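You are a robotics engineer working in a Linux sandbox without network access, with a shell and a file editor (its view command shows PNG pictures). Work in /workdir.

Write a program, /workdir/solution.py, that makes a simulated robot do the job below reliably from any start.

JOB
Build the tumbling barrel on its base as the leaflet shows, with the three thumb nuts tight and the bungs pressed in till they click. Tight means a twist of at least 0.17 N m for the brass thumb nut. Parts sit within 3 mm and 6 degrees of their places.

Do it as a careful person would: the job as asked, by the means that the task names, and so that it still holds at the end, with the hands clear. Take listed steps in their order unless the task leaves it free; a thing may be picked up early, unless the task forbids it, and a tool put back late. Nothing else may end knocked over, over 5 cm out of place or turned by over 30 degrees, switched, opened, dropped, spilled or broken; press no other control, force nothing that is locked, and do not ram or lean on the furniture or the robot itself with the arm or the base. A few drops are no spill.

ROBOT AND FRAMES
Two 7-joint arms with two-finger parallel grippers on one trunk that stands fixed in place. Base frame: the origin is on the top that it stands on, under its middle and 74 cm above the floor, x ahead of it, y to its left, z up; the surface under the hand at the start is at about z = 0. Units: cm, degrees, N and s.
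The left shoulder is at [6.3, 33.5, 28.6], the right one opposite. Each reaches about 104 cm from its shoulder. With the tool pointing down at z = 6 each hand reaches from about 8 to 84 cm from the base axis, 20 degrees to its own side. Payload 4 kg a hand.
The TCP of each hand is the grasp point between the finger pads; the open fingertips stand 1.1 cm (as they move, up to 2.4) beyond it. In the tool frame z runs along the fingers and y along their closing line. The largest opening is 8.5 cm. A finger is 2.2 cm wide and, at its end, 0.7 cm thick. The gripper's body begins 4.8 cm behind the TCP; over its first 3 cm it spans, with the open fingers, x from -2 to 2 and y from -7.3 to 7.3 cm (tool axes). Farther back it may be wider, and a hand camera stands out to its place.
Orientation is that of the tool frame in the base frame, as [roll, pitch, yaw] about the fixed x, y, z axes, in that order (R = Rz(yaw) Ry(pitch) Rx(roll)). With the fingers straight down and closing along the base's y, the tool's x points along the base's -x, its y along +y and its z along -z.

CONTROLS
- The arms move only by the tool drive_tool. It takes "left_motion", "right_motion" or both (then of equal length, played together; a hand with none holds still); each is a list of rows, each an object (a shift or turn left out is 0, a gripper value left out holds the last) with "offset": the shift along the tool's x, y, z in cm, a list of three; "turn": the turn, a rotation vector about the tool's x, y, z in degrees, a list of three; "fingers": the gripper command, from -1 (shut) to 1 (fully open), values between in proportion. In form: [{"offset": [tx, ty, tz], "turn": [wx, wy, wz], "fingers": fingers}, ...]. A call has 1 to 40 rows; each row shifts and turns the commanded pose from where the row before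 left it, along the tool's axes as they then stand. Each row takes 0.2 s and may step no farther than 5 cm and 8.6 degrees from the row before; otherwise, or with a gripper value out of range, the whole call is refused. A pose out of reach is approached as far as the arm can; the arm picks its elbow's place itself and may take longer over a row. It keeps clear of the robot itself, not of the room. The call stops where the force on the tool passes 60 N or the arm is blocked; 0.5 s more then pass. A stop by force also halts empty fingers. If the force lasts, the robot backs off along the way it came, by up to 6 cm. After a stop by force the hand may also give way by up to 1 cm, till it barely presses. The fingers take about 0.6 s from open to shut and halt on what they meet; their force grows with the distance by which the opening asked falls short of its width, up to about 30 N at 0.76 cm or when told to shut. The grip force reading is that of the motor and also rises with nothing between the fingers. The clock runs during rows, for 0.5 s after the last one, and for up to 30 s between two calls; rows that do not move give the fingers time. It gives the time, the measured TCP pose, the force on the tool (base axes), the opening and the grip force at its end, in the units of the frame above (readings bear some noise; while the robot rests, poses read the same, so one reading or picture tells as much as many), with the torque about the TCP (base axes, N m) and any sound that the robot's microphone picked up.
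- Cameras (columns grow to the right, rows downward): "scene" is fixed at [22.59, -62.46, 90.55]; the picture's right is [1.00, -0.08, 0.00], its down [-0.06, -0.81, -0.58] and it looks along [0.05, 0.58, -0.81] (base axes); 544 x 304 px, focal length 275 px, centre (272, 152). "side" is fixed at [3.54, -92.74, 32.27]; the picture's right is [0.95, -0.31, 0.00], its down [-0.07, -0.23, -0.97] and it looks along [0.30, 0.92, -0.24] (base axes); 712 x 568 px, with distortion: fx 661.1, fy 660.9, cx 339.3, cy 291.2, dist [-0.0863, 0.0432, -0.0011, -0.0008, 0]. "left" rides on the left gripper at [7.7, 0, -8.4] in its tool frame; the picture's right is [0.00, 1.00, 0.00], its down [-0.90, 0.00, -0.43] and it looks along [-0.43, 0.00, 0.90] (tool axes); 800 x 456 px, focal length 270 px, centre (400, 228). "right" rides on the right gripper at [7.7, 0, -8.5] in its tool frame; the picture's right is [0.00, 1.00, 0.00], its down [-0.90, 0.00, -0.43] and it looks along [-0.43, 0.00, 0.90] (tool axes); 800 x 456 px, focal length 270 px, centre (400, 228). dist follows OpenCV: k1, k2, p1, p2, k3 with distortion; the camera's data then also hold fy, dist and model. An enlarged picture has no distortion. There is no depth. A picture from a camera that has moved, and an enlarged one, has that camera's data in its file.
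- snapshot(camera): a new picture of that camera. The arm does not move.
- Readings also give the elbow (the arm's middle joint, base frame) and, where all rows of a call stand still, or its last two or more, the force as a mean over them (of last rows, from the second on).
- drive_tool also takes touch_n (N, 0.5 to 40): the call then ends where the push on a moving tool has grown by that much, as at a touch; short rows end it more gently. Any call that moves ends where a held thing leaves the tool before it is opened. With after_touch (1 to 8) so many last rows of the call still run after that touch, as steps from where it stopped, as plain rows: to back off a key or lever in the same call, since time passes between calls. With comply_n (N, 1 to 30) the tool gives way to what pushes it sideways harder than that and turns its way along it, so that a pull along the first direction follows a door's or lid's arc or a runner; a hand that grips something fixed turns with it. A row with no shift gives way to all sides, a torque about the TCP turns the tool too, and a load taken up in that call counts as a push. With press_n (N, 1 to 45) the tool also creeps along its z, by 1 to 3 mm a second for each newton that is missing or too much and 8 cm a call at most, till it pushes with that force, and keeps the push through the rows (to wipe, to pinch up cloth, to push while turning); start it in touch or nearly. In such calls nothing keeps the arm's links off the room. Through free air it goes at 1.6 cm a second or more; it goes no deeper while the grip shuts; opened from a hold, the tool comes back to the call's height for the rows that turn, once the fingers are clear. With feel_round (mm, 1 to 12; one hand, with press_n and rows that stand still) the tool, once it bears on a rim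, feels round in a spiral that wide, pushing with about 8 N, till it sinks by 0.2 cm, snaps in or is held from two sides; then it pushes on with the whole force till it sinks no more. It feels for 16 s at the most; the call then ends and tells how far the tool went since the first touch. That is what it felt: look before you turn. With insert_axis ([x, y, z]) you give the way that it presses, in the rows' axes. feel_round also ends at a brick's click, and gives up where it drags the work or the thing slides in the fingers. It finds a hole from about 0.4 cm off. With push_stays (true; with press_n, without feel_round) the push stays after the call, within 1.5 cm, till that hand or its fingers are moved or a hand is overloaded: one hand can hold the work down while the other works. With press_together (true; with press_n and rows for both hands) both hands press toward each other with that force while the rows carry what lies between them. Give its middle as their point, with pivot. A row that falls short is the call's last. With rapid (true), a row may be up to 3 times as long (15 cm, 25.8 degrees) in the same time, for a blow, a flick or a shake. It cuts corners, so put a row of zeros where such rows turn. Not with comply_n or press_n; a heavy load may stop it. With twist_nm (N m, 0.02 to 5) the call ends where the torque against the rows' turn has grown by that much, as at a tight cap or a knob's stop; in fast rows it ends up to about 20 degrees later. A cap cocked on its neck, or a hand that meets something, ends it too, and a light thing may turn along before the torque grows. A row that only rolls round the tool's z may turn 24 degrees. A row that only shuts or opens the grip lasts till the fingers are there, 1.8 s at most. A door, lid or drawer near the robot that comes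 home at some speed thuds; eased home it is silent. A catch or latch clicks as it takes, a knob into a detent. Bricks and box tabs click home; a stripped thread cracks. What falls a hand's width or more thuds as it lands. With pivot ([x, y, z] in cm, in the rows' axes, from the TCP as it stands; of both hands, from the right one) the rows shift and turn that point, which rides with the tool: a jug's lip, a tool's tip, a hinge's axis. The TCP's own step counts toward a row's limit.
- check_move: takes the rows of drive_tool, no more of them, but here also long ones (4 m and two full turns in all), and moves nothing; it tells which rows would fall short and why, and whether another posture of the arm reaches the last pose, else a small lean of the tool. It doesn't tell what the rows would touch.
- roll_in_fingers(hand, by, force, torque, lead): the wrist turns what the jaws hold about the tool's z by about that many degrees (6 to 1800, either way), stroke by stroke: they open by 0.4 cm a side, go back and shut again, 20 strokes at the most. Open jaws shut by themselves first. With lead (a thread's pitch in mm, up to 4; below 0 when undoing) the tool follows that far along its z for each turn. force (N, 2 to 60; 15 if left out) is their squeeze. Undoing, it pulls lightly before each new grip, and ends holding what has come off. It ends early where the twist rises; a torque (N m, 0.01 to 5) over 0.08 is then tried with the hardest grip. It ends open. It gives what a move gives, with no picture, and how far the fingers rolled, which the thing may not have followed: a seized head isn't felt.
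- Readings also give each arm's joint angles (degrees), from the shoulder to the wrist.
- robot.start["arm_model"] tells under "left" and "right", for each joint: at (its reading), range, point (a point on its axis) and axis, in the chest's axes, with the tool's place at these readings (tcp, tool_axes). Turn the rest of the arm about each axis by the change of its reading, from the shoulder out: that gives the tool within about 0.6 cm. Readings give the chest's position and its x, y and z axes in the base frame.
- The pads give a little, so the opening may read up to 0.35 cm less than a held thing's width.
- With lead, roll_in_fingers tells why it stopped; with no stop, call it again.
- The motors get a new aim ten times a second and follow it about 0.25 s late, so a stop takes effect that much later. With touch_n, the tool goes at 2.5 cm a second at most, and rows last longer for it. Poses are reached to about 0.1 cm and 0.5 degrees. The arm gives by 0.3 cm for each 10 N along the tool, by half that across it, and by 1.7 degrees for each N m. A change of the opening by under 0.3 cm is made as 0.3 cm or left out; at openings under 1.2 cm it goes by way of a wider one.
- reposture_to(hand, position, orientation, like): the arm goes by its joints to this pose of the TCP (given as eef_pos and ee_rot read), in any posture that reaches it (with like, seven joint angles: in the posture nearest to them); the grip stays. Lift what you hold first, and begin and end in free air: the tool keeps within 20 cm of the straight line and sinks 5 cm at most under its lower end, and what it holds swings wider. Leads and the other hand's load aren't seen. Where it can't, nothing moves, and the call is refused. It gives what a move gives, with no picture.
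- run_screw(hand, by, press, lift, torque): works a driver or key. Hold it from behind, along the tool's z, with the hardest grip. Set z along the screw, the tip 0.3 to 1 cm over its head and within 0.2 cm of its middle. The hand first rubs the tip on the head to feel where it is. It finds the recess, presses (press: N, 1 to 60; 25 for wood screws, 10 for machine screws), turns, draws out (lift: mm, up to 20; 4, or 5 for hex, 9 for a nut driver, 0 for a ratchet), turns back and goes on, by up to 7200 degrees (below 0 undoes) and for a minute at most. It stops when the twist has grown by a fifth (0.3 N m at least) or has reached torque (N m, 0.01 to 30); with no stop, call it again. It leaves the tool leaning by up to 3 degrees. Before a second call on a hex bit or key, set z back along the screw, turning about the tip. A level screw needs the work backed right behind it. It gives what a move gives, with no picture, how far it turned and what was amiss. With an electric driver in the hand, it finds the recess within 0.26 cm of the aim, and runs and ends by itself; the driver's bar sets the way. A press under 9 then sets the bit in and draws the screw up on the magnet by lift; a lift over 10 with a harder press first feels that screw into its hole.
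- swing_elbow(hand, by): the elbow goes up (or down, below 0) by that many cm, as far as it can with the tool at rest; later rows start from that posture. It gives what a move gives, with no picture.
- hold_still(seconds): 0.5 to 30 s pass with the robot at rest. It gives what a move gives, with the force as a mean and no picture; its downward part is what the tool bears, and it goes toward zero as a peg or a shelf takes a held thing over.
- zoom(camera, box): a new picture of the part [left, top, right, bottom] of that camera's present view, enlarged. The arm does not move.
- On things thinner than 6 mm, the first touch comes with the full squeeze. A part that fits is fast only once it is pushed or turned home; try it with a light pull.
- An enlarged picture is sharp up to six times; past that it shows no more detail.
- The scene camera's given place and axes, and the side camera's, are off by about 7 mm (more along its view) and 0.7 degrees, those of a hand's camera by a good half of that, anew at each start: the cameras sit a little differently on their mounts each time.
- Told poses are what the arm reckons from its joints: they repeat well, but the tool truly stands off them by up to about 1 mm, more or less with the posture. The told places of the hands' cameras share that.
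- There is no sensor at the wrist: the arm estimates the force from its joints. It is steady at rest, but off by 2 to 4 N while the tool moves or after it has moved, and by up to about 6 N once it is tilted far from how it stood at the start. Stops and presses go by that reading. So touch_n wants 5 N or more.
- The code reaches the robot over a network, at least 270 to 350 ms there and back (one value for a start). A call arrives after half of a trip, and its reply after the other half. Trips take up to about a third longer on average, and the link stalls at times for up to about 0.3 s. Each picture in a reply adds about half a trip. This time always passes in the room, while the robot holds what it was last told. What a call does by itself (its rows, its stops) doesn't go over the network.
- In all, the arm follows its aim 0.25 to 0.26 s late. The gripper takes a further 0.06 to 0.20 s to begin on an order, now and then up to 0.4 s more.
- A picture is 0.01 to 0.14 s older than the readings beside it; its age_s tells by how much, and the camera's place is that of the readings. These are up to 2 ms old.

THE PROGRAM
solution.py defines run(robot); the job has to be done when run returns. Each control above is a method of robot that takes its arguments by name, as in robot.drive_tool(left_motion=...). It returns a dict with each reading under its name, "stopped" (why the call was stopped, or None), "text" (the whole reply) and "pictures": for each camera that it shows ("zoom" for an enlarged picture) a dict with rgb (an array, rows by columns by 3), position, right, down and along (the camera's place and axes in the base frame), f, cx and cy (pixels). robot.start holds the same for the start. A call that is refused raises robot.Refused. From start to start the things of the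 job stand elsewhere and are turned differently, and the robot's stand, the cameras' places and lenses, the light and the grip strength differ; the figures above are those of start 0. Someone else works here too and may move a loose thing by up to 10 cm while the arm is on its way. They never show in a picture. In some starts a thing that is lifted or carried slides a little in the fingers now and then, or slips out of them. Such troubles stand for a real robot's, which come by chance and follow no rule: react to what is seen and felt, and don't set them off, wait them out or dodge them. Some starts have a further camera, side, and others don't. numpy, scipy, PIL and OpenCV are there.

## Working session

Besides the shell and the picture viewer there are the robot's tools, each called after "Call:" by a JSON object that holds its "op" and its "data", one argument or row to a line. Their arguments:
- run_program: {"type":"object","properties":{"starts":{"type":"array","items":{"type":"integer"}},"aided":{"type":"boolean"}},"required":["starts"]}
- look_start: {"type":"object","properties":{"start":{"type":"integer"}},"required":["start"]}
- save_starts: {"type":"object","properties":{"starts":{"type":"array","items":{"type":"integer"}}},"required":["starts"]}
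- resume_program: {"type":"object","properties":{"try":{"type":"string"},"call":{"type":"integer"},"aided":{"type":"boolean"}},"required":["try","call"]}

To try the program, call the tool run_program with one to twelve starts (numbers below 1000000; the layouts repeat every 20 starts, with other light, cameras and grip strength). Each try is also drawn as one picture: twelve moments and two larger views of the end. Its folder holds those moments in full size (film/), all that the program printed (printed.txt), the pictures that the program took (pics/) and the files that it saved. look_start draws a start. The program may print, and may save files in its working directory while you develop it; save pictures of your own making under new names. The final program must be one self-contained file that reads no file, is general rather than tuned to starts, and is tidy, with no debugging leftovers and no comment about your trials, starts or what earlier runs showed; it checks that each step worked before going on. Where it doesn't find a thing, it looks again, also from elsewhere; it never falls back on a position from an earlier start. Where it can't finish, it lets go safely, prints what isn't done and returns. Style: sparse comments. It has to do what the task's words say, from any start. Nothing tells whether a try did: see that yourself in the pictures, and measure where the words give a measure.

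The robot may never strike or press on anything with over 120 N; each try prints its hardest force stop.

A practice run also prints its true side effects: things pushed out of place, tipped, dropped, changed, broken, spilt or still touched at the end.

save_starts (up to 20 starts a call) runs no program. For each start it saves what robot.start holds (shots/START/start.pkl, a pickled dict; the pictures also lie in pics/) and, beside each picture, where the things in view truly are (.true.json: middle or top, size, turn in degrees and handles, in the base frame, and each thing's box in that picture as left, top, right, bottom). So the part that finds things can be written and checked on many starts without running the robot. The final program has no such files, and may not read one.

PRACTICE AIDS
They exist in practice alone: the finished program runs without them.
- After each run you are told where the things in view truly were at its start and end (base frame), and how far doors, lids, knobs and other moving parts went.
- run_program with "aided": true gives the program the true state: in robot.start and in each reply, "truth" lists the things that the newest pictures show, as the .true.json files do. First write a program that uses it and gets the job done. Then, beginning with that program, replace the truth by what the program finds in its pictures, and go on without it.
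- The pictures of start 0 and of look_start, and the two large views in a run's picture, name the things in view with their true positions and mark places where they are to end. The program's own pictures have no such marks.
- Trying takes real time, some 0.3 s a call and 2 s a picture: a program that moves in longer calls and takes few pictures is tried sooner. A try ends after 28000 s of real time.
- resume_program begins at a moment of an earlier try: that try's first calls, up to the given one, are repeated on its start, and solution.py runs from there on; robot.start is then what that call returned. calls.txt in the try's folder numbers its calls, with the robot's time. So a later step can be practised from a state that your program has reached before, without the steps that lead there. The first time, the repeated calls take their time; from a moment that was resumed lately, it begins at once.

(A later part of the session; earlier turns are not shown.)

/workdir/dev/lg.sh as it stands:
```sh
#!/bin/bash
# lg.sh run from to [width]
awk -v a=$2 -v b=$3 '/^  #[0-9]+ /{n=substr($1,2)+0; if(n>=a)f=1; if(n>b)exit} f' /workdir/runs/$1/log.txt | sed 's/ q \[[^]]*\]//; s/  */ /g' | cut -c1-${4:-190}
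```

```bash
cd /workdir && sed -n 268,280p dev/src/c_shapes.py && sed -n 1,105p dev/src/d_view.py
```

```text
    for x0, x1, y, z0, z1 in ((-1.95, 1.95, 4, -4.8, -7.5), (-3.75, 3.75, 3.75, -7.5, -13), (-5.5, -3.75, 2.5, -8.3, -10),
                              (3.75, 9.9, 1.4, -8, -12.5), (3, 7.9, 4.7, -14, -15)):
        points += skin(x0, x1, -y, y, np.arange(z0, z1, -0.95))
    points += [4.6 * unit(angle + 9 * z) - z * UP for z in range(13, 35) for angle in range(0, 360, 15 if z < 19 else 60)]
    return np.array(points, float)


def fingers(tool, opening):
    """Both fingers as things that hide part of a picture."""
    h = opening / 2 + 0.07 if opening > 0.3 else -0.1
    kind = Kind('finger', [Solid(oblong(h, h + 1.4, -2.5, tip(opening) + 0.1), -1.2, 1.2),
                           Solid([(h, -1.3), (h / 3 + 0.5, -7), (7 + h / 4, -7), (h + 3.4, -1.8), (h + 1.5, 0)], -1.9, 1.9)], plain=True)
    return [Thing(kind, tool @ rz(side) @ rx(90)) for side in (90, -90)]


# ---------------------------------------------------------------- pictures

WAYS, COARSE = 12, 6


class View:
    def __init__(self, arm, picture):
        self.arm, self.rgb = arm, np.asarray(picture['rgb'], np.float32)
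        self.size = np.array(self.rgb.shape[1::-1])
        self.f, self.centre = picture['f'], np.array([picture['cx'], picture['cy']]) - 0.5
        self.told = shift(*picture['position'])
        self.told[:3, :3] = Rotation.from_matrix(np.array([picture['right'], picture['down'], picture['along']]).T).as_matrix()
        self.tool = self.told @ inverse(MOUNT)
        self.fingers = fingers(self.tool, arm.opening)
        self.tone, self.depths = np.log(self.rgb + 25), None

    @property
    def camera(self):
        return self.told @ self.arm.error

    def project(self, points, camera=None):
        seen = apply(inverse(self.camera if camera is None else camera), points)
        return self.centre + self.f * seen[..., :2] / np.maximum(seen[..., 2:], 1e-3)

    @property
    def eye(self):
        return self.camera[:3, 3]

    def rays(self, pixels):
        rays = np.insert((pixels - self.centre) / self.f, 2, 1, -1) @ self.camera[:3, :3].T
        return rays / norm(rays)[..., None]

    def cast(self, pixel, z):
        """Where the ray through a pixel is at the height z."""
        ray = self.rays(pixel)
        return self.eye + ray * (z - self.eye[2]) / min(ray[2], -1e-3)

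    def inside(self, pixels):
        return np.all((pixels > 4) & (pixels < self.size - 5), -1)

    def shows(self, points, things=()):
        shown = self.inside(self.project(points))
        for thing in [*self.fingers, *things]:
            shown[shown] = ~thing.hides(self.eye, points[shown])
        return shown

    def sound(self, things):
        """Notes on a coarse grid how far one can see before known things are in the way."""
        pixels = np.indices(self.size // COARSE + 1).T * COARSE
        ends = self.eye + 100 * self.rays(pixels.reshape(-1, 2))
        depths = 100 * np.min([thing.cuts(self.eye, ends) for thing in [*self.fingers, *things]], 0)
        self.depths = cv2.erode(depths.reshape(pixels.shape[:2]), np.ones((2, 2)), anchor=(0, 0))

    def pixel_of(self, points):
        return np.moveaxis(np.clip(self.project(points) + 0.5, 0, self.size - 1).astype(int), -1, 0)[::-1]

    def bare(self, points):
        """Which points are in the picture and in front of the known things."""
        return self.inside(self.project(points)) & (norm(points - self.eye) + 0.1 < self.depths[tuple(self.pixel_of(points) // COARSE)])

    def outline(self, thing, others=()):
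        """The visible samples of a thing's edges and their directions, in its own frame."""
        edges, eye = thing.kind.edges, apply(inverse(thing.T), self.eye)
        one, other = (np.sum(edges[:, i:i + 3] * (eye - edges[:, :3]), 1) > 0 for i in (6, 9))
        edges = edges[(one != other) | (one & (edges[:, 12] > 0))]
        edges = edges[self.shows(apply(thing.T, edges[:, :3]), {thing, *others})]
        return edges[:, :3], edges[:, 3:6]

    def across(self, points, directions):
        """The pixels of edge samples and the unit normals of the edges there."""
        pixels = self.project(points)
        along = self.project(points + 0.01 * directions) - pixels
        return pixels, along[..., ::-1] * [1, -1] / (norm(along)[..., None] + 1e-9)

    @cached_property
    def hues(self):
        return -np.diff(np.log(cv2.GaussianBlur(self.rgb, (0, 0), 0.8) + 10))

    def hues_at(self, points):
        return self.hues[tuple(self.pixel_of(points))]

    def tinted(self, kind, points):
        hues = self.hues_at(points) - self.arm.wood
        return np.all((hues > kind.hues[0]) & (hues < kind.hues[1]), -1)

    def patches(self, kind):
        """The middle pixel and the area of each patch that has the kind's colour."""
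        mask = cv2.inRange(self.hues - self.arm.wood, *kind.hues)
        mask = cv2.morphologyEx(mask, cv2.MORPH_CLOSE, np.ones((3, 3), np.uint8))
        _, _, stats, middles = cv2.connectedComponentsWithStats(mask)
        return [(middle, area) for middle, area in zip(middles[1:], stats[1:, 4]) if area > 20]

    @cached_property
    def contours(self):
        """Edge pixels, and the direction across them in steps of 180 / WAYS degrees."""
        soft = cv2.GaussianBlur(self.tone, (0, 0), 1.0)
        gx, gy = cv2.Sobel(soft, -1, 1, 0) * 125, cv2.Sobel(soft, -1, 0, 1) * 125
        floor = max(9, 2.2 * np.median(np.hypot(gx, gy).max(2)))
        on = cv2.Canny(gx.astype(np.int16), gy.astype(np.int16), floor, 2 * floor, L2gradient=True) > 0
        return on, np.angle(np.sum((gx + 1j * gy) ** 2, 2)) * WAYS / (2 * np.pi)

    @cached_property
    def gaps(self):
```

```bash
cd /workdir && sed -n 1,400p dev/src/e_job.py
```

```text
# ---------------------------------------------------------------- the job

CARRY = 17.8
PITCHES = (0, 10, -10, 15, -15, 20, -20, 25, -25, 30, -30)
STILL = (0.35, 0.35, 0.03, 0.3, 0.3, 1.5)
SNUG = (0.5, 0.5, 0.4, 3, 3, 6)
NUDGES = [(0, 0), (0, 0), (0.12, 0), (-0.12, 0), (0, 0.12), (0, -0.12), (0.25, 0), (-0.25, 0)]


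def tipping(edge):
    """The way of a fingertip that tips a stave up against an edge at x = 0. It can't stand on an edge lower than it is
    thick, so there it is turned over."""
    arc = [apply(shift(-0.4 * unit(angle)[1]) @ ry(angle), [-9.75, 0, 0]) + 0.15 * unit(angle)[0] * UP
           for angle in range(0, 91 if edge > 0.7 else 106, 5)]
    return [(-12.2, 0, 0.15), (-9, 0, 0.15), *arc]


def behind(point, way, yaw, pitch):
    """The pose at which the shut fingers' tip, about to push along way, is at a point."""
    T = down(heading(way) + yaw, pitch)
    points = apply(T, hand_points(0.0))
    tips = points[points[:, 2] < points[:, 2].min() + 0.5]
    front = tips.mean(0) + way * ((tips - tips.mean(0)) @ way).max()
    return shift(*(point - front)[:2], max(point[2], 0.12) - tips[:, 2].min()) @ T


def circle(point, radius):
    return np.array([point + radius * unit(angle) for angle in range(0, 360, 30)])


class Job:
    def __init__(self, robot):
        self.arms = [Arm(robot, 'right'), Arm(robot, 'left')]
        self.arm, self.able = self.arms[0], []
        self.fixed = [Thing(COLUMN, raised(shift(*point), 0)) for point in (UP, *(arm.shoulder for arm in self.arms))]
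        self.built, self.loose, self.failed, self.offset = [], [], [], np.zeros(2)

    @property
    def things(self):
        return self.fixed + self.built + self.loose

    def missing(self, kind):
        return sum(len(places) for other, places in STEPS if other is kind) - sum(thing.kind is kind for thing in self.things)

    def filled(self, kind, place):
        return any(part.kind is kind and apart(part.T, self.base.T @ place) < 1 for part in self.built)

    # ------------------------------------------------------------ moving

    def clearance(self, points, skip=None):
        return min(thing.distance(points) for thing in self.things if thing is not skip)

    def cost(self, arm, T, opening, part=None, lift=0.0, least=0.05, limit=np.inf):
        """How awkward and how tight it is to bring the hand down to T from lift above it; infinite over the limit."""
        points = apply(T, hand_points(opening))
        if points[:, 2].min() < 0.03:
            return np.inf
        strain = max(arm.strain(T), arm.strain(shift(z=lift) @ T))
        if strain >= limit or part and part.distance(points) < 0.03:
            return np.inf
        clear = self.clearance(points, part)
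        tried = sum(np.linalg.norm((T - other) * [3, 3, 3, 1]) < 1 for other in self.failed)
        return strain + 2 * max(0, 1.2 - clear) + 3 * tried if clear > least else np.inf

    def route(self, T, opening=0.0):
        """The lowest of the roomiest ways to above T and the step to go it at, or None."""
        arm = self.arm
        points, cramped = hand_points(max(arm.opening, opening)), arm.strain(arm.aim) == np.inf
        load = apply(arm.load.T, arm.load.kind.edges[::3, :3]) if arm.load else points[:0]
        spare = {thing: thing.distance(apply(raised(arm.aim, 30), np.r_[points, load])) - 0.1 for thing in self.things}
        least, best = 0.1, None
        for height, bulge in product(np.arange(min(arm.aim[2, 3], T[2, 3], 46), 48, 2), (0, -7, 7, -14, -24)):
            way = [arm.lowered(P, T[2, 3]) for P in arm.way(T, height, bulge)]
            easy = [arm.strain(P) < np.inf for P in way[1:]]
            if all(easy) or cramped and easy[-1] and easy == sorted(easy):
                path = np.array([np.r_[apply(P, points), apply(P, load) - 1.2 * UP] for P in way])
                path = np.linspace(path[:-1], path[1:], 3).reshape(-1, 3)
                room = path[:, 2].min()
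                for thing in self.things:
                    if room > least and (distance := thing.distance(path)) <= spare[thing]:
                        room = min(room, distance)
                if room > 1.8:
                    return way, 4.8
                if room > least:
                    least, best = 0.7 if room < 0.7 else 1.8, (way, 1.2)
        return best

    def move(self, T, opening=None):
        """Takes the hand to T; with a load, it stays above T at the height of the way."""
        way, step = self.route(T, opening or 0.0) or (None, None)
        if not way:
            raise Setback('there is no clear way')
        self.arm.go(*way, way[-1] if self.arm.load else T, opening=opening, step=step)

    def rise(self):
        """Straight up and out of the work; there the arm may untwist."""
        arm = self.arm
        if arm.aim[2, 3] < 20:
            arm.drive([shift(z=2) @ arm.aim], step=1)
            arm.drive([raised(arm.aim, 22)])
        if arm.twisted() and not arm.load:
            arm.drive([raised(arm.aim, max(arm.aim[2, 3], 27))])
            arm.reposture()

    def park(self):
        self.move(self.arm.home)
        if self.arm.twisted():
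            self.arm.reposture()

    def use(self, arm):
        if arm is not self.arm:
            self.park()
            self.arm = arm

    # ------------------------------------------------------------ finding things

    def survey(self, reach):
        for self.arm in self.arms:
            self.arm.go(raised(self.arm.aim, max(self.arm.aim[2, 3], 32)))
        self.park()
        views = []
        for arm in self.arms:
            self.use(arm)
            for azimuth in np.array([-35, 0, 40]) * np.sign(arm.shoulder[1]):
                self.move(shift(*(arm.shoulder + reach * unit(azimuth) + 13 * UP)) @ down(azimuth / 2, 8), 0.0)
                self.rise()
                views.append(arm.picture())
            met, base = next(sweep(BASE_TOPS, views, range(0, 120, 4)))
            also, rack = next(sweep(RACK_TOPS, views, range(0, 360, 3)))
            if met > 0.4 and also > 0.2:
                break
        else:
            raise Setback('the base and the rack are not to be seen')
        self.base = Thing(BASE, max((base @ rz(angle) for angle in BASE.turns), key=lambda T: T[:, 1] @ rack[:, 1]))
        self.built = [self.base]
        self.furnish(rack)
        self.able = [arm for arm in self.arms if apart(self.base.T, shift(*arm.shoulder)) < 74 and self.calibrate(arm)]
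        self.furnish(self.measure_rack())
        guesses = [(shift(y=y) @ self.leaflet.T, (2, 3, 0.05, 0.2, 0.5, 5), 0) for y in (-4, 0, 4)]
        self.leaflet.T, _ = best_fit(LEAFLET, guesses, views, [], placed(self.leaflet.T[:3, 3], self.station))
        for view in views:
            if view.arm in self.able:
                self.notice(view)

    def furnish(self, rack):
        self.rack, self.station = Thing(RACK, rack), rack @ shift(y=-18)
        self.leaflet = Thing(LEAFLET, self.station @ shift(15.5, 1) @ rx(90))
        self.fixed[3:] = [self.rack, self.leaflet, Thing(STRIP, self.station), Thing(WALL, self.station),
                          *(Thing(NEXT_BENCH, self.station @ shift(y=y)) for y in (80, -100))]
        self.loose = [Thing(kind, rack @ T) for kind, T in STOCK]

    def calibrate(self, arm):
        self.use(arm)
        radial, views = self.base.T[:3, 3] - arm.shoulder, []
        azimuth, radius = heading(radial), norm(radial[:2])
        above = shift(*(self.base.T[:3, 3] + 22 * UP + (np.clip(radius, 33, 60) - radius) * unit(azimuth)))
        rim = np.r_[circle(self.base.at(0), 10.5), circle(self.base.at(0), 12)]
        for wrist, aside in ((90, 6), (0, -9), (0, 9), (-90, -6), (-45, 0), (45, 0)):
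            with suppress(Setback):
                self.move(above @ down(azimuth + wrist) @ shift(y=aside), WIDE)
                views.append(arm.picture(rim))
            if len(views) >= 4 and calibrate(arm, views, self.base, self.fixed + self.loose):
                arm.wood = np.median(np.concatenate([view.hues_at(rim[view.shows(rim, self.things)]) for view in views]), 0)
                return True
        return False

    def measure_rack(self):
        views, stocked = [], Thing(STOCKED, self.rack.T)
        for view in islice(self.look_round(apply(self.rack.T, [0, 7, 11]), stocked.corners(), 14), 5):
            views.append(view)
            if len(views) > 1:
                T, share = fit(stocked, views, (2, 2, 0.05, 0.1, 0.1, 4), pivot=stocked.T @ shift(y=7))
                if share > 0.45:
                    return T
        raise Setback('the rack is not to be made out')

    def look_round(self, point, frame, distance):
        """Views of a point from ever new sides, the easiest first; frame is what they are to show."""
        stands, sides = [], []
        for arm, yaw, pitch, more in product(self.able, range(0, 360, 30), (0, -20, 20, -40, 40), (0, 7, 14)):
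            T = shift(*point) @ down(yaw, pitch) @ shift(z=-distance - more)
            stands.append((arm.strain(T) + abs(pitch) / 12 + more / 4 + 5 * (arm is not self.arm), arm, T))
        for cost, arm, T in sorted(stands, key=lambda stand: stand[0]):
            eye = (T @ MOUNT)[:3, 3]
            side = (eye - point) / norm(eye - point)
            if (cost < np.inf and all(side @ other < 0.9 for other in sides) and self.cost(arm, T, WIDE, least=2) < np.inf
                    and not any(thing.hides(eye, np.array([point]))[0] for thing in self.things if thing.distance([point]) > 0)):
                with suppress(Setback):
                    self.use(arm)
                    self.move(T, WIDE)
                    sides.append(side)
                    yield arm.picture(frame)

    def sightings(self, kind, view):
        """Where patches of a kind's colour and size lie on the bench or on the barrel."""
        others, points = [thing for thing in self.things if thing in self.built or thing.kind not in (PLATE, NUT, BUNG)], []
        for pixel, area in view.patches(kind):
            point = view.cast(pixel, 11.8 + kind.height / 2)
            if len(self.built) < 14 or norm((point - self.base.at())[:2]) > 9.7:
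                point = view.cast(pixel, 0.2 + kind.height / 2)
            seen, on_bench = apply(inverse(view.camera), point), apply(inverse(self.station), point)[:2]
            area *= seen[2] ** 3 / norm(seen) / view.f ** 2 / (np.pi * kind.radius ** 2)
            if (0.3 < area < 1.8 and np.all((on_bench > BENCH[0]) & (on_bench < BENCH[1]))
                    and view.shows(point[None], [thing for thing in others if thing.kind not in (RACK, BASE)])[0]):
                points.append(point)
        return points

    def notice(self, view, known=None):
        """Brings the list of the coloured parts up to date."""
        for kind in (PLATE, NUT, BUNG):
            points = self.sightings(kind, view)
            for part in [part for part in self.loose if part.kind is kind and part is not known]:
                others = [thing for thing in self.things if thing.kind is not kind]
                if all(norm(point - part.at()) > kind.radius for point in points) and view.shows(part.corners()[::9], others).all():
                    self.loose.remove(part)
            for point in points:
                if all(norm(part.at() - point) > 1.6 * kind.radius for part in self.things if part.kind is kind):
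                    self.loose.append(Thing(kind, shift(*(point - (0.2 + kind.height / 2) * UP))))

    def plausible(self, part, views):
        """Whether a part at this pose is clear of the bench and the known things, and shows its colour."""
        middle = part.kind.height / 2 * UP
        core = apply(part.T, np.concatenate([middle + (part.kind.corners - middle) * [0.9, 0.9, z] for z in (0.15, 0.5)]))
        # The flanks of upright metal mirror the bench.
        face = apply(part.T, part.kind.corners * [0.9, 0.9, 0] + 2 * middle) if part.kind.hues is GREY and lean(part.T) < 30 else core
        tinted = np.concatenate([view.tinted(part.kind, face[view.shows(face, self.things)]) for view in views])
        return (tinted.sum() > (0.15 if part.kind is NUT else 0.4) * len(tinted) + 3 and part.corners()[:, 2].min() > -0.5
                and not any(thing.holds(core).mean() > 0.2 for thing in self.things))

    def likeliest(self, kind, found, views):
        """The best poses that a search finds in the views."""
        for view in views:
            view.sound(self.things)
        poses = (T for _, T in sorted(found, key=lambda find: -find[0]))
        return list(islice((T for T in poses if self.plausible(Thing(kind, T), views)), 6))

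    def suspects(self, kind, views, near):
        """Long parts that the views seem to show, the likeliest first: lying, standing, or slid into a holder or a seat."""
        upright = [self.rack.T @ T for other, T in STOCK if other is kind]
        upright += [self.base.T @ T for other, places in STEPS if other is kind for T in places]
        upright += standing(kind, views, near) if kind.hues is GREY else []
        guesses = [(T, SNUG, 0) for T in self.likeliest(kind, pick_out(kind, views, near, self.things), views)]
        guesses += [(T, STILL, 0) for T in upright if self.plausible(Thing(kind, T), views)]
        found = []
        for T, share in ranked_fits(kind, guesses, views, self.things):
            known = [part.at() for part in found + self.things if part.kind is kind]
            if share > 0.4 and self.missing(kind) > 0 and all(norm(Thing(kind, T).at() - middle) > 1.6 for middle in known):
                found.append(Thing(kind, T))
                self.loose.append(found[-1])
                yield found[-1]

    def search(self, kind, point):
        """Looks round a point for parts that aren't accounted for, and gives those it finds."""
        known, views = list(self.loose), []
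        for view in islice(self.look_round(point, np.r_[circle(point * [1, 1, 0], 17), [point]], 20), 4):
            views.append(view)
            self.notice(view)
            if not kind.long and any(part.kind is kind and part not in known for part in self.loose):
                break
        new = [part for part in self.loose if part.kind is kind and part not in known]
        for part in islice(self.suspects(kind, views, point), 2) if kind.long and len(views) > 1 else new:
            if part in self.loose and self.examine(part):
                yield part

    def comb(self, kind, point):
        """Searches ever farther from a point while parts of a kind are missing."""
        cells = [apply(self.station, [x, y, 4]) for x, y in product((-24, 0, 24), (-48, -24, 0, 22, 40))]
        for cell in [point, *sorted(cells, key=lambda cell: norm(cell - point))]:
            if self.missing(kind) > 0:
                yield from self.search(kind, cell)

    def examine(self, part):
        """Finds how a loose part lies from close views; False if it isn't there."""
        kind, views = part.kind, []
        self.loose.remove(part)
        around = np.r_[part.corners(), circle(part.at(), kind.radius + 2)]
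        top = np.r_[part.at()[:2], around[:, 2].max() - 1]
        for view in islice(self.look_round(top, around, 8 + max(kind.radius, kind.height / 2)), 4):
            views.append(view)
            for guesses in self.guesses(part, views) if len(views) > 1 else ():
                T, share = best_fit(kind, guesses, views, self.things)
                if share > 0.6 - 0.03 * len(views) and self.plausible(Thing(kind, T), views):
                    part.T, part.doubted = T, False
                    part.square_up()
                    self.loose.append(part)
                    self.notice(self.arm.picture(), part)
                    return True
        return False

    def guesses(self, part, views):
        """Lists of poses that a part may have, the likelier list first."""
        kind, half, same = part.kind, shift(z=-part.kind.height / 2), [(part.T, SNUG, 0.02)]
        if kind.long:
            yield same + [(T @ rz(yaw), (1.2, 1.2, 0.5, 6, 6, 15), 0.05)
                          for T, yaw in product((part.T, shift(z=-part.corners()[:, 2].min()) @ part.T), kind.yaws)]
            return
        point = crossing(kind, views, part.at())
        if point is None:
            return
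        if kind is PLATE:
            yield same + [(shift(*point[:2]) @ rz(yaw), (1.5, 1.5, 0.05, 0.3, 0.3, 12), 0) for yaw in range(0, 120, 20)]
            poses = self.likeliest(kind, scatter(kind, [point], views), views)
            yield [(T @ rz(yaw), (0.7, 0.7, 0.7, 5, 5, 22), 0) for T, yaw in product(poses, (0, 40, 80))]
            return
        yield same + [(shift(*point) @ rx(flip) @ half, (0.45, 0.45, 0.5, tilt, tilt, 0.1), tilt / 400)
                      for flip, tilt in product((0, 180), (0.2, 22))]
        yield [(shift(*point) @ turn(tilt * unit(side)) @ half, (0.35, 0.35, 0.35, 14, 14, 0.1), 0)
               for tilt, side in product((20, 40, 62, 90, 112, 158), range(0, 360, 30))]

    def parts(self, kind, goal):
        """Loose parts of a kind, each known to be there: one that fell, then the listed ones, then any on the bench."""
        dropped, self.arm.dropped = self.arm.dropped, None
        if dropped:
            yield from (part for part in self.comb(dropped.kind, np.r_[dropped.at()[:2], 4]) if part.kind is kind)

        def urgency(part):
            plan = self.plan(part, goal)
            return not part.doubted, not plan, plan and round(lean(plan[1]))

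        for part in sorted((part for part in self.loose if part.kind is kind), key=urgency):
            if part in self.loose:
                if kind.long and not part.doubted or self.examine(part):
                    yield part
                else:
                    yield from self.comb(kind, part.at())
        yield from self.comb(kind, self.base.at())

    # ------------------------------------------------------------ taking parts

    def easiest_turn(self, arm, kind, G, goal, part=None):
        """The cost and the angle of the turn about the goal that best suits a hand at the pose G on the part."""
        best, seat = (np.inf, 0), apply(goal, [1.4 * UP])
        for angle in kind.turns:
            T = goal @ rz(angle) @ G
            extra = (kind is NUT) * abs(arm.polar(T)[3] - 80) / 20
            extra += 1.5 * any(other.hides((T @ MOUNT)[:3, 3], seat)[0] for other in self.built[1:] if kind is not PLATE)
            best = min(best, (extra + self.cost(arm, T, kind.width + 0.6, part, CARRY - goal[2, 3], limit=best[0] - extra), angle))
        return best

    def plan(self, part, goal):
        """The easiest way to take an upright part to the goal: arm, its pose on the part, width and opening, or None."""
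        kind, best, plan = part.kind, np.inf if lean(part.T) < 8 else 0, None
        for pitch, arm, yaw in product((0,) if kind in (NUT, BUNG) else PITCHES, self.able, kind.yaws):
            cost, G = abs(pitch) / 5 + 3.5 * (arm is not self.arm), kind.grasp(yaw, pitch)
            if cost < best:
                pick, angle = min((self.cost(arm, part.T @ rz(a) @ G, kind.width + 1.5, part, CARRY), a) for a in kind.turns)
                if cost + pick < best and (total := cost + pick + self.easiest_turn(arm, kind, G, goal, part)[0]) < best:
                    best, plan = total, (arm, rz(angle) @ G, kind.width, kind.width + 1.5)
        return plan

    def take(self, part, arm, G, width, opening, lift=2.5):
        """Grips a part with the hand at the pose G on it, and lifts it a little."""
        self.use(arm)
        self.failed.append(part.T @ G)
        part.doubted, tips = True, (part.T @ G @ shift(z=TIP))[2, 3]
        self.move(shift(z=part.corners()[:, 2].max() + 2.5 - tips) @ part.T @ G, opening)
        free = True
        for left in range(3, -1, -1):
            view = arm.picture(part.corners())
            guesses = [(part.T, STILL, 0), (part.T, (0.3, 0.3, 0.03, 5, 5, 1.5), 0.2)]
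            T, share = best_fit(part.kind, guesses, [view], [thing for thing in self.things if thing is not part], shift(*part.T[:3, 3]))
            if share < 0.33:
                raise Setback('it has moved')
            part.T = T
            miss = inverse(view.tool) @ T @ G
            if norm(miss[:3, 3]) < (0.12 if free and left else 0.3):
                break
            if not (free and left):
                raise Setback('the fingers met something')
            free = arm.step(T @ G, view, touch_n=10)
        arm.grip(0.0)
        if not (BUNG.width if part.kind is BUNG else width) - 0.3 < arm.opening < width + 0.3:
            arm.grip(opening)
            raise Setback('the grip failed')
        self.loose.remove(part)
        arm.holds = [shift(x=miss[0, 3], z=miss[2, 3]) @ inverse(part.kind.righted(G, width))]
        arm.load, start = Thing(part.kind, arm.holds[0]), arm.aim
        if lift and not arm.drive([shift(z=lift) @ start], step=0.5, touch_n=12 + np.clip(arm.force[2], 0, 20)):
            arm.drive([start], step=0.5, touch_n=20)
            self.loose.append(self.let_go())
            raise Setback('it is stuck')
        self.failed.pop()

    def fetch(self, kind, place):
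        """Takes a part so that it can go to its place, or brings one a step nearer to that."""
        goal, stuck = self.base.T @ place, None
        for part in self.parts(kind, goal):
            if part.is_at(goal) and kind not in (NUT, BUNG):
                self.loose.remove(part)
                return self.built.append(part)
            if plan := self.plan(part, goal):
                if kind in (NUT, BUNG) and apart(part.T, goal) < 0.7:
                    self.take(part, *plan, lift=0)
                    return self.fasten(place) and self.check(kind, place)
                return self.take(part, *plan)
            if self.restage(part, goal) or part.is_prone() and self.tip_up(part):
                return None
            stuck = stuck or part
```

```bash
cd /workdir && sed -n 400,800p dev/src/e_job.py
```

```text
            stuck = stuck or part
            if norm((part.at() - self.base.at())[:2]) < 13:
                break
        if not stuck:
            raise Trouble(f'no {kind.name} is to be found')
        near = sorted((part for part in self.loose if part is not stuck), key=lambda part: norm(part.at(0.2) - stuck.at()) - part.kind.radius)
        if not (any(self.restage(part) for part in self.blockers(stuck, goal, near)) or self.shove(stuck)
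                or any(self.restage(part) for part in near[:2] if stuck.distance(part.corners()) < 3)):
            raise Trouble(f'no {kind.name} is within reach')

    def blockers(self, stuck, goal, near):
        """The fewest of its loose neighbours that have to go before a part can be pinched."""
        loose, spots = self.loose, self.spots(stuck, goal)
        for count in (1, 2, 3, 5):
            self.loose = near[count:] + [stuck]
            plan, self.loose = self.regrip(stuck, spots), loose
            if plan:
                points = apply(stuck.T @ plan[1], hand_points(plan[3]))
                return sorted(near[:count], key=lambda part: part.distance(points))
        return []

    def spots(self, part, goal=None):
        """Free places on the bench, the handiest first, from which the part could go to the goal, or else out of the way."""
        kind, found, spots = part.kind, [], []
        for x, y in product(range(-28, 30, 4), range(-50, 40, 4)):
            T = self.station @ shift(x, y)
            area = np.concatenate([circle(T[:3, 3], r) for r in np.linspace(0, kind.radius + 1.5 + kind.height / 5, 4)])
            strain = min(arm.strain(T @ kind.grasp(heading(T[:3, 3] - arm.shoulder), 0)) + 3 * (arm is not self.arm) for arm in self.able)
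            if strain < np.inf and T[0, 3] > 14 and self.clearance(area, part) > 2 and (goal is not None or apart(T, part.T) > 18):
                found.append((strain + apart(T, part.T) / 15, T))
        for _, T in sorted(found, key=lambda spot: spot[0]):
            if len(spots) < 7 and all(apart(T, other) > 7 for other in spots) and (goal is None or self.plan(Thing(kind, T), goal)):
                spots.append(T)
        return spots

    def landings(self, arm, part, G, width, rest, spots, limit=np.inf):
        """The cost and the pose of each way, the easiest first, to put a part down in the attitude rest."""
        goals = [(rank / 5 + arm.strain(spot @ rz(yaw) @ rest @ G), spot @ rz(yaw) @ rest)
                 for (rank, spot), yaw in product(enumerate(spots), range(0, 360, 30))]
        for cost, goal in sorted(goals, key=lambda goal: goal[0]):
            T = shift(z=0.4) @ goal
            if (cost < limit and self.cost(arm, T @ G, min(width + 0.8, WIDE), None if arm.load else Thing(part.kind, T), 10) < cost + 3
                    and self.clearance(apply(goal, part.kind.corners), part) > 1):
                yield cost, goal

    def pinches(self, part):
        """Ways to pinch a part as it lies and to turn it about the fingers' closing line, the plainest first: cost, the
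        hand's pose at the part's axis, the width, how far the fingers right the part, its attitude when it is put down."""
        kind, up, found = part.kind, part.T[2, :3], []
        for (yaw, width), spin, angle in product(kind.holds.items(), kind.turns, range(0, 360, 15)):
            R = rz(spin + yaw) @ ry(angle)
            slant, axis = 90 - np.degrees(np.arccos(np.clip(R[:3, 1] @ up, -1, 1))), np.cross(up, R[:3, 1])
            across = shift(x=(width < 1) * (kind.radius - 0.9) * np.clip(2 * up[0], -1, 1))
            for give in (0, 0.6 * slant, slant) if width < 1 and 12 < abs(slant) < 62 else (0,):
                F = across @ turn(give * axis / max(norm(axis), 1e-9)) @ R
                pitch = 180 - lean(part.T @ F)
                if pitch < 62 and abs(slant - give) < 30:
                    cost = (pitch / 29) ** 2 + abs(slant - give) / 6 + abs(give) / 15 + 1.5 * (width > 3.5)
                    found += [(cost + more, F, width, abs(give), rest) for more, rest in kind.rests(R)]
        return sorted(found, key=lambda pinch: pinch[0])

    def regrip(self, part, spots):
        """The easiest way to take a part to one of the spots: arm, its pose on the part, width and opening, or None."""
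        kind, best, plan = part.kind, np.inf, None
        for (cost, F, width, give, rest), arm, station in product(self.pinches(part), self.able, kind.stations):
            cost += 3 * (arm is not self.arm)
            if cost >= best:
                continue
            F = part.T @ shift(z=station) @ F
            for depth in (1.2, 0.8, 0.55, 0.33, 0.18, 0.0)[:3 if part.is_prone() else 6]:
                T = shift(z=abs(F[2, 2]) + 0.8 * abs(F[2, 0]) - depth) @ F @ shift(z=1 - tip(width))
                opening = min(round(width + 1.1 + max(depth, 0.8) * give / 22, 1), WIDE)
                pick = cost + 1.2 - depth + 6 * (depth < 0.3 and kind not in (VANE, STAVE)) + self.cost(arm, T, opening, part, 12, limit=best - cost)
                if pick < best:
                    G = inverse(part.T) @ T
                    for more, _ in islice(self.landings(arm, part, kind.righted(G, width), width, rest, spots, best - pick), 1):
                        best, plan = pick + more, (arm, G, width, opening)
                    break
        return plan

    def restage(self, part, goal=None):
        """Puts a part where it can be taken anew: upright if that can be done in one go, else on its side."""
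        spots = self.spots(part, goal)
        if plan := self.regrip(part, spots):
            self.take(part, *plan)
            self.put_down(spots)
        return plan

    def put_down(self, spots):
        arm, G = self.arm, inverse(self.arm.holds[0])
        for _, rest in sorted(arm.load.kind.rests(G), key=lambda rest: rest[0]):
            for _, goal in islice(self.landings(arm, arm.load, G, arm.opening, rest, spots), 12):
                if self.route(shift(z=2) @ goal @ G):
                    self.failed.append(shift(z=0.4) @ goal @ G)
                    self.move(shift(z=2) @ goal @ G)
                    self.failed.pop()
                    for height in (0.8, -0.5):
                        view = arm.picture(arm.held().corners())
                        self.fit_load(view, (1.2, 0.06, 1.2, 0.3, 12, 0.3))
                        free = arm.step(shift(z=height) @ goal @ inverse(arm.load.T), view, touch_n=6)
                    if free:
                        arm.drive([shift(z=-3) @ arm.aim], step=0.3, touch_n=6)
                    self.loose.append(self.let_go())
                    return self.rise()
        raise Setback('there is no room to put it down')

    def let_go(self):
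        arm = self.arm
        part, arm.load = arm.held(), None
        arm.grip(min(arm.opening + 0.7, WIDE))
        part.doubted = True
        return part

    # ------------------------------------------------------------ pushing parts

    def slides(self, part, moves):
        """How many of the moves a part can follow on the bench before it runs into something."""
        body = apply(part.T, part.kind.edges[::2, :3]) + 0.2 * UP
        spare = {thing: min(thing.distance(body), 0) - 0.1 for thing in self.things if thing is not part}
        for count, move in enumerate(moves):
            if apply(move, part.at())[0] < min(12, part.at()[0] - 0.5) or any(thing.distance(apply(move, body)) < spare[thing] for thing in spare):
                return count
        return len(moves)

    def easiest_path(self, part, paths, opening):
        """The arm and the path, of those on which the hand would move a part, that are least awkward; or None."""
        loose, self.loose, best, plan = self.loose, [other for other in self.loose if other is not part], np.inf, None
        for (rank, path), arm in product(enumerate(paths), self.able):
            worst, extra = 0, 3 * rank / len(paths) + 3 * (arm is not self.arm)
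            for T in path[::-1]:
                if worst + extra < best:
                    worst = max(worst, self.cost(arm, T, opening, limit=best - extra))
            if worst + extra < best:
                best, plan = worst + extra, (arm, path)
        self.loose = loose
        return plan

    def approach(self, part, arm, path, opening=0.0):
        """Brings the hand down to where a path begins."""
        self.use(arm)
        self.failed.append(path[0])
        self.move(shift(z=part.corners()[:, 2].max() + 2) @ path[0], opening)
        part.doubted = True
        if not arm.drive(path[:1], step=0.5, touch_n=8):
            raise Setback('the fingers met something')
        return arm, path

    def shove(self, part):
        """Pushes a part along one of its axes, as far as it goes and away from the base."""
        kind, shoves = part.kind, []
        for axis in [UP, -UP, *(unit(90 + angle) for angle in {(spin + yaw) % 360 for spin in kind.turns for yaw in kind.holds})]:
            axis = part.T[:3, :3] @ axis
            if abs(axis[2]) < 0.6:
                way, rear = unit(heading(axis)), part.at() + axis * ((part.corners() - part.at()) @ axis).min()
                for run in range(self.slides(part, [shift(*step * way) for step in range(1, 11)]), 1, -2):
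                    shoves.append((run + norm((part.at() + run * way - self.base.at())[:2]), run, way, rear))
        for _, run, way, rear in sorted(shoves, key=lambda shove: -shove[0]):
            starts = (behind(rear - 0.5 * way - depth * UP, way, yaw, pitch)
                      for depth, pitch, yaw in product((0.45, 0.1), (0, 20, -20, 35, -35), range(0, 360, 45)))
            paths = [[shift(*step * way) @ T for step in np.linspace(0, run + 0.5, run + 1)]
                     for T in starts if part.distance(apply(T, hand_points(0.0))) > 0.1]
            if plan := self.easiest_path(part, paths, 0.0):
                arm, path = self.approach(part, *plan)
                arm.drive(path[1:], step=0.5, touch_n=12)
                part.T = shift(*max(0, (arm.T - path[0])[:3, 3] @ way - 0.5) * way) @ part.T
                arm.drive([shift(*-0.4 * way) @ arm.aim])
                self.rise()
                return True
        return False

    def stops(self):
        """Frames along the low edges that a part can be pushed against, with x into the edge, and the edges' heights."""
        for thing in self.things:
            if thing.kind in (RACK, STRIP, BASE):
                slab = thing.kind.solids[0]
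                for a, b in zip(slab.outline, np.roll(slab.outline, -1, 0)):
                    for point in np.linspace(a, b, int(norm(b - a) / 2) + 3)[1:-1]:
                        yield thing.T @ shift(*point) @ rz(heading(b - a) + 90), slab.high

    def tip_up(self, part):
        """Tips a prone stave up against a stop with a fingertip, or first drags it end-on to one."""
        middle, length, drags = part.at() * [1, 1, 0], heading(part.T[:, 2]), []
        for stop, edge in self.stops():
            way, swing = apply(stop, [-5.6, 0, 0]) - middle, wrap(2 * (heading(stop[:, 0]) - length)) / 2
            drags.append((norm(way) + abs(swing) / 10, way, swing, stop, edge))
        tips = [behind(0 * UP, unit(0), yaw, pitch) for pitch, yaw in product((15, -15, 0), (0, 180))]
        grips = [raised(shift(*part.at(station)), 0.12 + abs(pitch) / 80) @ down(length + yaw, pitch) @ shift(z=-tip(6.2))
                 for station, pitch, yaw in product((0.5, 0.25, 0.75), (0, 20, -20), (0, 180))]
        for size, way, swing, stop, edge in sorted(drags, key=lambda drag: drag[0]):
            moves = [shift(*(middle + share * way)) @ rz(share * swing) @ shift(*-middle) for share in np.linspace(0, 1, int(size) + 2)]
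            arcs = [[stop @ shift(*point) @ T for point in tipping(edge)] for T in tips]
            if self.slides(part, moves) < len(moves) or not (arc := self.easiest_path(part, arcs, 0.0)):
                continue
            if size < 1.5:
                arm, path = self.approach(part, *arc)
                arm.drive(path[1:2], step=0.3, touch_n=6)
                bite = shift(*(arm.aim - path[2])[:3, 3] + 0.4 * stop[:3, 0])
                arm.drive([bite @ T for T in path[2:]], step=0.6)
                part.T = stop @ shift(-0.4) @ rz(90)
            elif drag := self.easiest_path(part, [[move @ T for move in moves] for T in grips], 7.8):
                arm, path = self.approach(part, *drag, 7.8)
                arm.grip(6.2)
                for T in path[1:]:
                    if not arm.drive([T], step=0.5, touch_n=20) and 'left the tool' not in arm.reply['text']:
                        break
                part.T = arm.aim @ inverse(path[0]) @ part.T
                arm.drive([shift(z=0.5) @ arm.aim], step=0.1)
                arm.grip(7.8)
            else:
                continue
            self.rise()
            return True
        return False

    # ------------------------------------------------------------ mounting parts

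    def fit_load(self, view, *spreads):
        """Finds how the part lies in the fingers: as before, or slid down, or swung too."""
        arm, size = self.arm, self.arm.load.kind.height / 10
        pivot = placed(apply(view.tool, UP), rz(heading(view.tool[:3, 1]) - 90))
        guesses = [(view.tool @ T, (0.1 * size, 0.06, 0.1 * size, 0.3, 0.7, 0.3), 0) for T in arm.holds]
        corners, last = arm.held(view).corners(), view.tool @ arm.holds[-1]
        if not arm.load.kind.long or view.shows(corners[corners[:, 2] < corners[:, 2].min() + 1], self.things).any():
            guesses += [(shift(z=-1.2 * size ** 0.5) @ last, (0.1 * size, 0.06, 1.3 * size ** 0.5, 0.3, 0.7, 0.3), 0.05),
                        (shift(z=-0.4) @ last, (0.25 * size, 0.06, 1.3 * size ** 0.5, 0.3, 6 / size ** 0.5, 0.3), 0.2)]
        T, share = best_fit(arm.load.kind, guesses + [(last, spread, 0.12) for spread in spreads], [view], self.things, pivot)
        if share > 0.4:
            arm.load.T = inverse(view.tool) @ T
            if all(np.linalg.norm((arm.load.T - other) * [5, 5, 5, 1]) > 0.3 for other in arm.holds):
                arm.holds[1:] = [arm.load.T]

    def follow_base(self, view, others=(), reach=0):
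        """Keeps track of the base, which stands loose, by itself or by the plate on it."""
        anchor = next((part for part in self.built if part.kind is PLATE), self.base)
        others, self.base.doubted = [*(thing for thing in self.things if thing is not anchor), *others], False
        if len(view.outline(anchor, others)[0]) < 50:
            return
        guesses = [(anchor.T, (0.25, 0.25, 0.02, 0.05, 0.05, 0.5), 0)]
        shifts, yaws = range(-reach, reach + 1, 3), (0, -40, 40) if reach else (0,)
        guesses += [(shift(x, y) @ anchor.T @ rz(yaw), (1.5, 1.5, 0.02, 0.05, 0.05, 8 + reach), 0.12)
                    for x, y, yaw in product(shifts, shifts, yaws)]
        T, share = best_fit(anchor.kind, guesses, [view], others)
        if share > 0.45:
            change = raised(shift(*T[:3, 3]) @ rz(heading(T[:, 0])), anchor.T[2, 3]) @ inverse(anchor.T)
            for part in self.built:
                part.T = change @ part.T
        self.base.doubted = 0 < share < 0.35

    def watch(self, place):
        """Looks at the held part and its place. Returns the view and the pose that the part is to reach."""
        arm, kind = self.arm, self.arm.load.kind
        view = arm.picture(np.r_[arm.held().corners(), circle((self.base.T @ place)[:3, 3], 5)])
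        self.fit_load(view)
        if kind is not PLATE:
            self.follow_base(view, [arm.held(view)])
        goal = self.base.T @ place
        rod, others = Thing(ROD, raised(goal, 0)), [arm.held(view), *self.built[1:]]
        if kind in (TUBE, NUT) and view.shows(circle(rod.at(1), 0.3), others).all():
            T, share = fit(rod, [view], (0.25, 0.25, 0.01, 0.01, 0.01, 0.1), others)
            if share > 0.5:
                self.offset = T[:2, 3] - rod.T[:2, 3]
        return view, shift(*self.offset) @ goal

    def insert(self, place):
        arm, kind = self.arm, self.arm.load.kind
        cost, angle = self.easiest_turn(arm, kind, inverse(arm.holds[0]), self.base.T @ place)
        if cost == np.inf or abs(arm.opening - kind.width) > 0.3 or kind in (NUT, BUNG) and lean(arm.load.T) < 170:
            return self.put_down(self.spots(arm.held(), self.base.T @ place))
        place = place @ rz(angle)
        goal = self.base.T @ place
        self.failed.append(goal @ inverse(arm.holds[0]))
        aside = shift(*(0.8 * (kind in (VANE, STAVE)) * unit(heading(goal[:3, 3] - self.base.T[:3, 3]))))
        self.move(aside @ shift(z=kind.entry + 3) @ goal @ inverse(arm.load.T))
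        view, goal = self.watch(place)
        if self.base.doubted and kind is not PLATE:
            arm.go(raised(arm.aim, max(arm.aim[2, 3], 30)))
            self.follow_base(arm.picture(), [arm.held()], 12)
            raise Setback('the base has moved')
        if arm.held(view).T[2, 3] > goal[2, 3] + kind.entry + 6:
            arm.step(aside @ shift(z=kind.entry + 3) @ goal @ inverse(arm.load.T), view, touch_n=10)
            view, goal = self.watch(place)
        for nudge in NUDGES:
            for _ in range(3):
                free = arm.step(shift(z=kind.entry + 0.6) @ goal @ inverse(arm.load.T), view, touch_n=10)
                view, goal = self.watch(place)
                if free and abs(arm.held(view).T[2, 3] - goal[2, 3] - kind.entry - 0.6) < 0.4:
                    break
            T = shift(*(arm.T[:3, :2] @ nudge)[:2], -0.6) @ goal @ inverse(arm.load.T)
            if arm.step(T, view, touch_n=6 if kind in (NUT, BUNG) else 10):
                arm.drive([shift(z=-3) @ arm.aim], step=0.3, touch_n=8)
            if self.fasten(place) if kind in (NUT, BUNG) else self.settle(place):
                return self.check(kind, place)
            view, goal = self.watch(place)
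        raise Setback('it does not go in')

    def settle(self, place):
        """Lets go of a part that bears on its seat; one that sticks on the way there is worked home first."""
        arm, kind = self.arm, self.arm.load.kind
        for radius in (0.1, 0.2, 0.2, None):
            view, goal = self.watch(place)
            short = arm.held(view).T[2, 3] - goal[2, 3]
            if short < (0.55 if kind is not PLATE else 0.25 if radius != 0.1 else -1):
                return self.let_go()
            if short > kind.entry - 0.3 or not radius:
                return None
            arm.wiggle(radius)

    def fasten(self, place):
        """Presses in the bung or screws on the nut that bears on its place."""
        arm, goal = self.arm, self.base.T @ place
        if arm.load.kind is BUNG:
            arm.feel_in(25)
            return ('snap' in arm.reply.get('heard', '') or arm.held().T[2, 3] < goal[2, 3] + 0.15) and self.let_go()
        arm.feel_in(8)
        start, arm.load = shift(*arm.held().T[:3, 3]) @ down(heading(arm.aim[:, 0])), None
        self.offset = np.clip(start[:2, 3] - goal[:2, 3], -0.5, 0.5)
        for angle in (300, 900, 900, 900, 900):
            if arm.roll(angle) and arm.roll(60):
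                return True
            arm.go(*arm.way(raised(start, min(arm.T[2, 3], goal[2, 3] + NUT.grasp(0, 0)[2, 3] + 0.45)), 0))
        arm.dropped = Thing(NUT, goal)
        raise Setback('it does not get tight')

    def check(self, kind, place):
        """Looks at a part that was let go at its place."""
        arm, part = self.arm, Thing(kind, self.base.T @ place)
        arm.drive([shift(z=2) @ arm.aim], step=1)
        arm.drive([shift(z=kind.height - kind.level) @ arm.aim], step=3)
        view = arm.picture(np.r_[part.corners(), circle(part.at(0), 5)])
        if kind is not PLATE:
            self.follow_base(view, [part])
        goal = part.T = shift(*self.offset) @ self.base.T @ place
        tilt = kind.height / 8
        part.T, share = fit(part, [view], (0.2, 0.2, 0.05, tilt, tilt, 1), self.things, goal)
        self.rise()
        self.loose.append(part)
        if not (share > 0.5 and part.is_at(goal) or self.examine(part) and part.is_at(goal)):
            self.arm.dropped = None if part in self.loose else part
            raise Setback('it does not sit in its place')
        self.loose.remove(part)
        self.built.append(part)
        if kind is PLATE:
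            self.base.T = raised(part.T @ inverse(place), 0)

    def mount(self, kind, place):
        self.failed, tries = [], 0
        for _ in range(24):
            try:
                tries, self.offset = tries + 1 if self.arm.load else 0, np.zeros(2)
                if not self.arm.load:
                    self.fetch(kind, place)
                elif tries > 3 or self.arm.load.kind is not kind:
                    self.put_down(self.spots(self.arm.held()))
                else:
                    self.insert(place)
            except Setback as setback:
                print(f'{kind.name}: {setback}')
                with suppress(Setback):
                    self.rise()
            if self.filled(kind, place):
                return
        raise Trouble(f'a {kind.name} could not be mounted')

    def build(self):
        for reach in (40, 50, 34):
            try:
                self.survey(reach)
                break
            except Setback as setback:
                print(setback)
                self.built, self.able = [], []
        else:
            raise Trouble('the work is not to be found')
        for kind, places in STEPS:
            for place in places:
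                self.mount(kind, place)

    def withdraw(self):
        if self.arm.load:
            with suppress(Setback):
                self.put_down(self.spots(self.arm.held()))
        if self.arm.load:
            with suppress(Setback):
                self.arm.drive([raised(self.arm.aim, 0)], step=0.5, touch_n=6)
                self.let_go()
        with suppress(Setback):
            self.rise()
            self.park()


def run(robot):
    job = Job(robot)
    try:
        job.build()
    except (Trouble, robot.Refused) as trouble:
        print(f'Stopped: {trouble}.')
    job.withdraw()
    undone = [kind.name for kind, places in STEPS for place in places if not job.filled(kind, place)]
    print(f'Not mounted: {", ".join(undone)}.' if undone else 'The barrel is built.')
```

```bash
cd /workdir && cp -r dev/src bak/src8 && cat dev/data.py && cat dev/show.py && dev/lg.sh runs/044_start211 645 665 220
```

```text
import pickle,glob,sys,numpy as np,cv2
sys.path.insert(0,'/workdir')
np.set_printoptions(suppress=True,precision=2,linewidth=200)
def recs(run):
    out=[]
    with open(glob.glob('/workdir/runs/'+run)[0]+'/views.pkl','rb') as f:
        while True:
            try: d=pickle.load(f)
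            except EOFError: break
            d['rgb']=cv2.imdecode(d['png'],1)[:,:,::-1].copy(); out.append(d)
    return out
def module(*names):
    import types
    src=''.join(open(f).read() for f in sorted(glob.glob('/workdir/dev/src/*.py')))
    open('/workdir/tmp/_mod.py','w').write(src)
    m=types.ModuleType('m'); exec(compile(src,'/workdir/tmp/_mod.py','exec'),m.__dict__); return m
class Rb: pass
def arms(S,n=0):
    r=Rb(); r.start=pickle.load(open(f'/workdir/shots/{n%20}/start.pkl','rb'))
    return {h:S.Arm(r,h) for h in ('left','right')}
def view(S,A,d):
    a=A[d['hand']]; a.opening=d['opening']; v=S.View(a,d); v.rec=d; return v
def grid(ims,cols,out,scale=1):
    ims=[cv2.resize(np.clip(i,0,255).astype(np.uint8),None,fx=scale,fy=scale,interpolation=cv2.INTER_AREA if scale<1 else cv2.INTER_CUBIC) for i in ims]
    h=max(i.shape[0] for i in ims); w=max(i.shape[1] for i in ims)
    M=np.zeros(((len(ims)+cols-1)//cols*h,cols*w,3),np.uint8)
    for k,i in enumerate(ims): M[k//cols*h:k//cols*h+i.shape[0],k%cols*w:k%cols*w+i.shape[1]]=i if i.ndim==3 else i[...,None]
    cv2.imwrite('/workdir/tmp/'+out,M[:,:,::-1])
LAY={0:(0,0),1:(5,-30),2:(0,-65),3:(0,-10),4:(0,-25),5:(5,0),6:(5,-10),7:(5,-20),8:(0,-10),9:(0,-25),10:(5,-5),11:(5,0),12:(5,-10),13:(5,10),14:(5,-20),15:(5,-10),16:(-5,-10),17:(5,-10),18:(0,-25),19:(5,-10)}
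def trueB(n): return np.array([31.5+LAY[n%20][0],LAY[n%20][1],0.])
def draw(v,things,others=(),col=(0,255,0),im=None):
    im=np.clip(v.rgb,0,255).astype(np.uint8).copy() if im is None else im
    for t in things:
        p,d=v.outline(t,[o for o in others if o is not t])
        for x,y in v.project(p@t.T[:3,:3].T+t.T[:3,3]): cv2.circle(im,(int(x*16),int(y*16)),20,col,-1,cv2.LINE_AA,4)
    return im
def kinds(S): return {k.name:k for k in vars(S).values() if isinstance(k,S.Kind)}
def things(S,l):
    K=kinds(S); K['mast']=K['shoulder']=K['column']; K['fittings']=K['strip']; return [S.Thing(K[n],T) for n,T in l]
def job_at(S,n,rec):
    r=Rb(); r.start=pickle.load(open(f'/workdir/shots/{n%20}/start.pkl','rb')); J=S.Job(r)
    for k in ('fixed','built','loose'): setattr(J,k,things(S,rec['world'][k]))
    J.base=J.built[0]; J.rack=next(t for t in J.fixed if t.kind is S.RACK); J.station=J.rack.T@S.shift(y=-18); J.arm=next(a for a in J.arms if a.name==rec['hand'])
    J.able=[a for a in J.arms if S.apart(J.base.T,S.shift(*a.shoulder))<74]
    J.arm.T=J.arm.aim=rec['T']; J.arm.error=rec['error']; J.arm.wood=rec['wood']; J.arm.opening=rec['opening']; J.arm.q=J.arm.joints(rec['T'])
    return J
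def fits(run):
    out=[]
    with open(glob.glob('/workdir/runs/'+run)[0]+'/fits.pkl','rb') as f:
        while True:
            try: out.append(pickle.load(f))
            except EOFError: return out
def some(run,calls):
    """Only the views of these calls."""
    out={}
    with open(glob.glob('/workdir/runs/'+run)[0]+'/views.pkl','rb') as f:
        while len(out)<len(set(calls)):
            try: d=pickle.load(f)
            except EOFError: break
            if d['call'] in calls: d['rgb']=cv2.imdecode(d['png'],1)[:,:,::-1].copy(); out[d['call']]=d
    return out
"""show.py run out cols scale call... : the views of these calls with the best fits drawn"""
import sys; sys.path.insert(0,'/workdir/dev')
from data import *
run,out,cols,scale=sys.argv[1:5]; calls=[int(c) for c in sys.argv[5:] if c.isdigit()]; raw='raw' in sys.argv
S=module(); n=int(run.split('start')[1].split('_')[0]) if 'start' in run else int(run.split('_')[1]); A=arms(S,n); R={d['call']:d for d in recs(run) if d['call'] in calls}; F=fits(run); K=kinds(S); ims=[]
for c in calls:
    d=R[c]; v=view(S,A,d); A[d['hand']].error=d['error']; im=d['rgb'].copy(); best={}
    for f in F:
        if c in f['calls'] and f['share']>best.get(f['kind'],{'share':-1})['share']: best[f['kind']]=f
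    if not raw:
        for f,col in zip(best.values(),[(0,255,0),(255,0,255),(0,255,255),(255,255,0),(255,0,0)]*3):
            t=S.Thing(K[f['kind']],f['T']); im=draw(v,[t],things(S,f['others']),col,im)
    cv2.putText(im,str(c),(5,25),0,0.8,(255,255,255),2); ims.append(im)
grid(ims,int(cols),out,float(scale))awk: fatal: cannot open file `/workdir/runs/runs/044_start211/log.txt' for reading: No such file or directory
```

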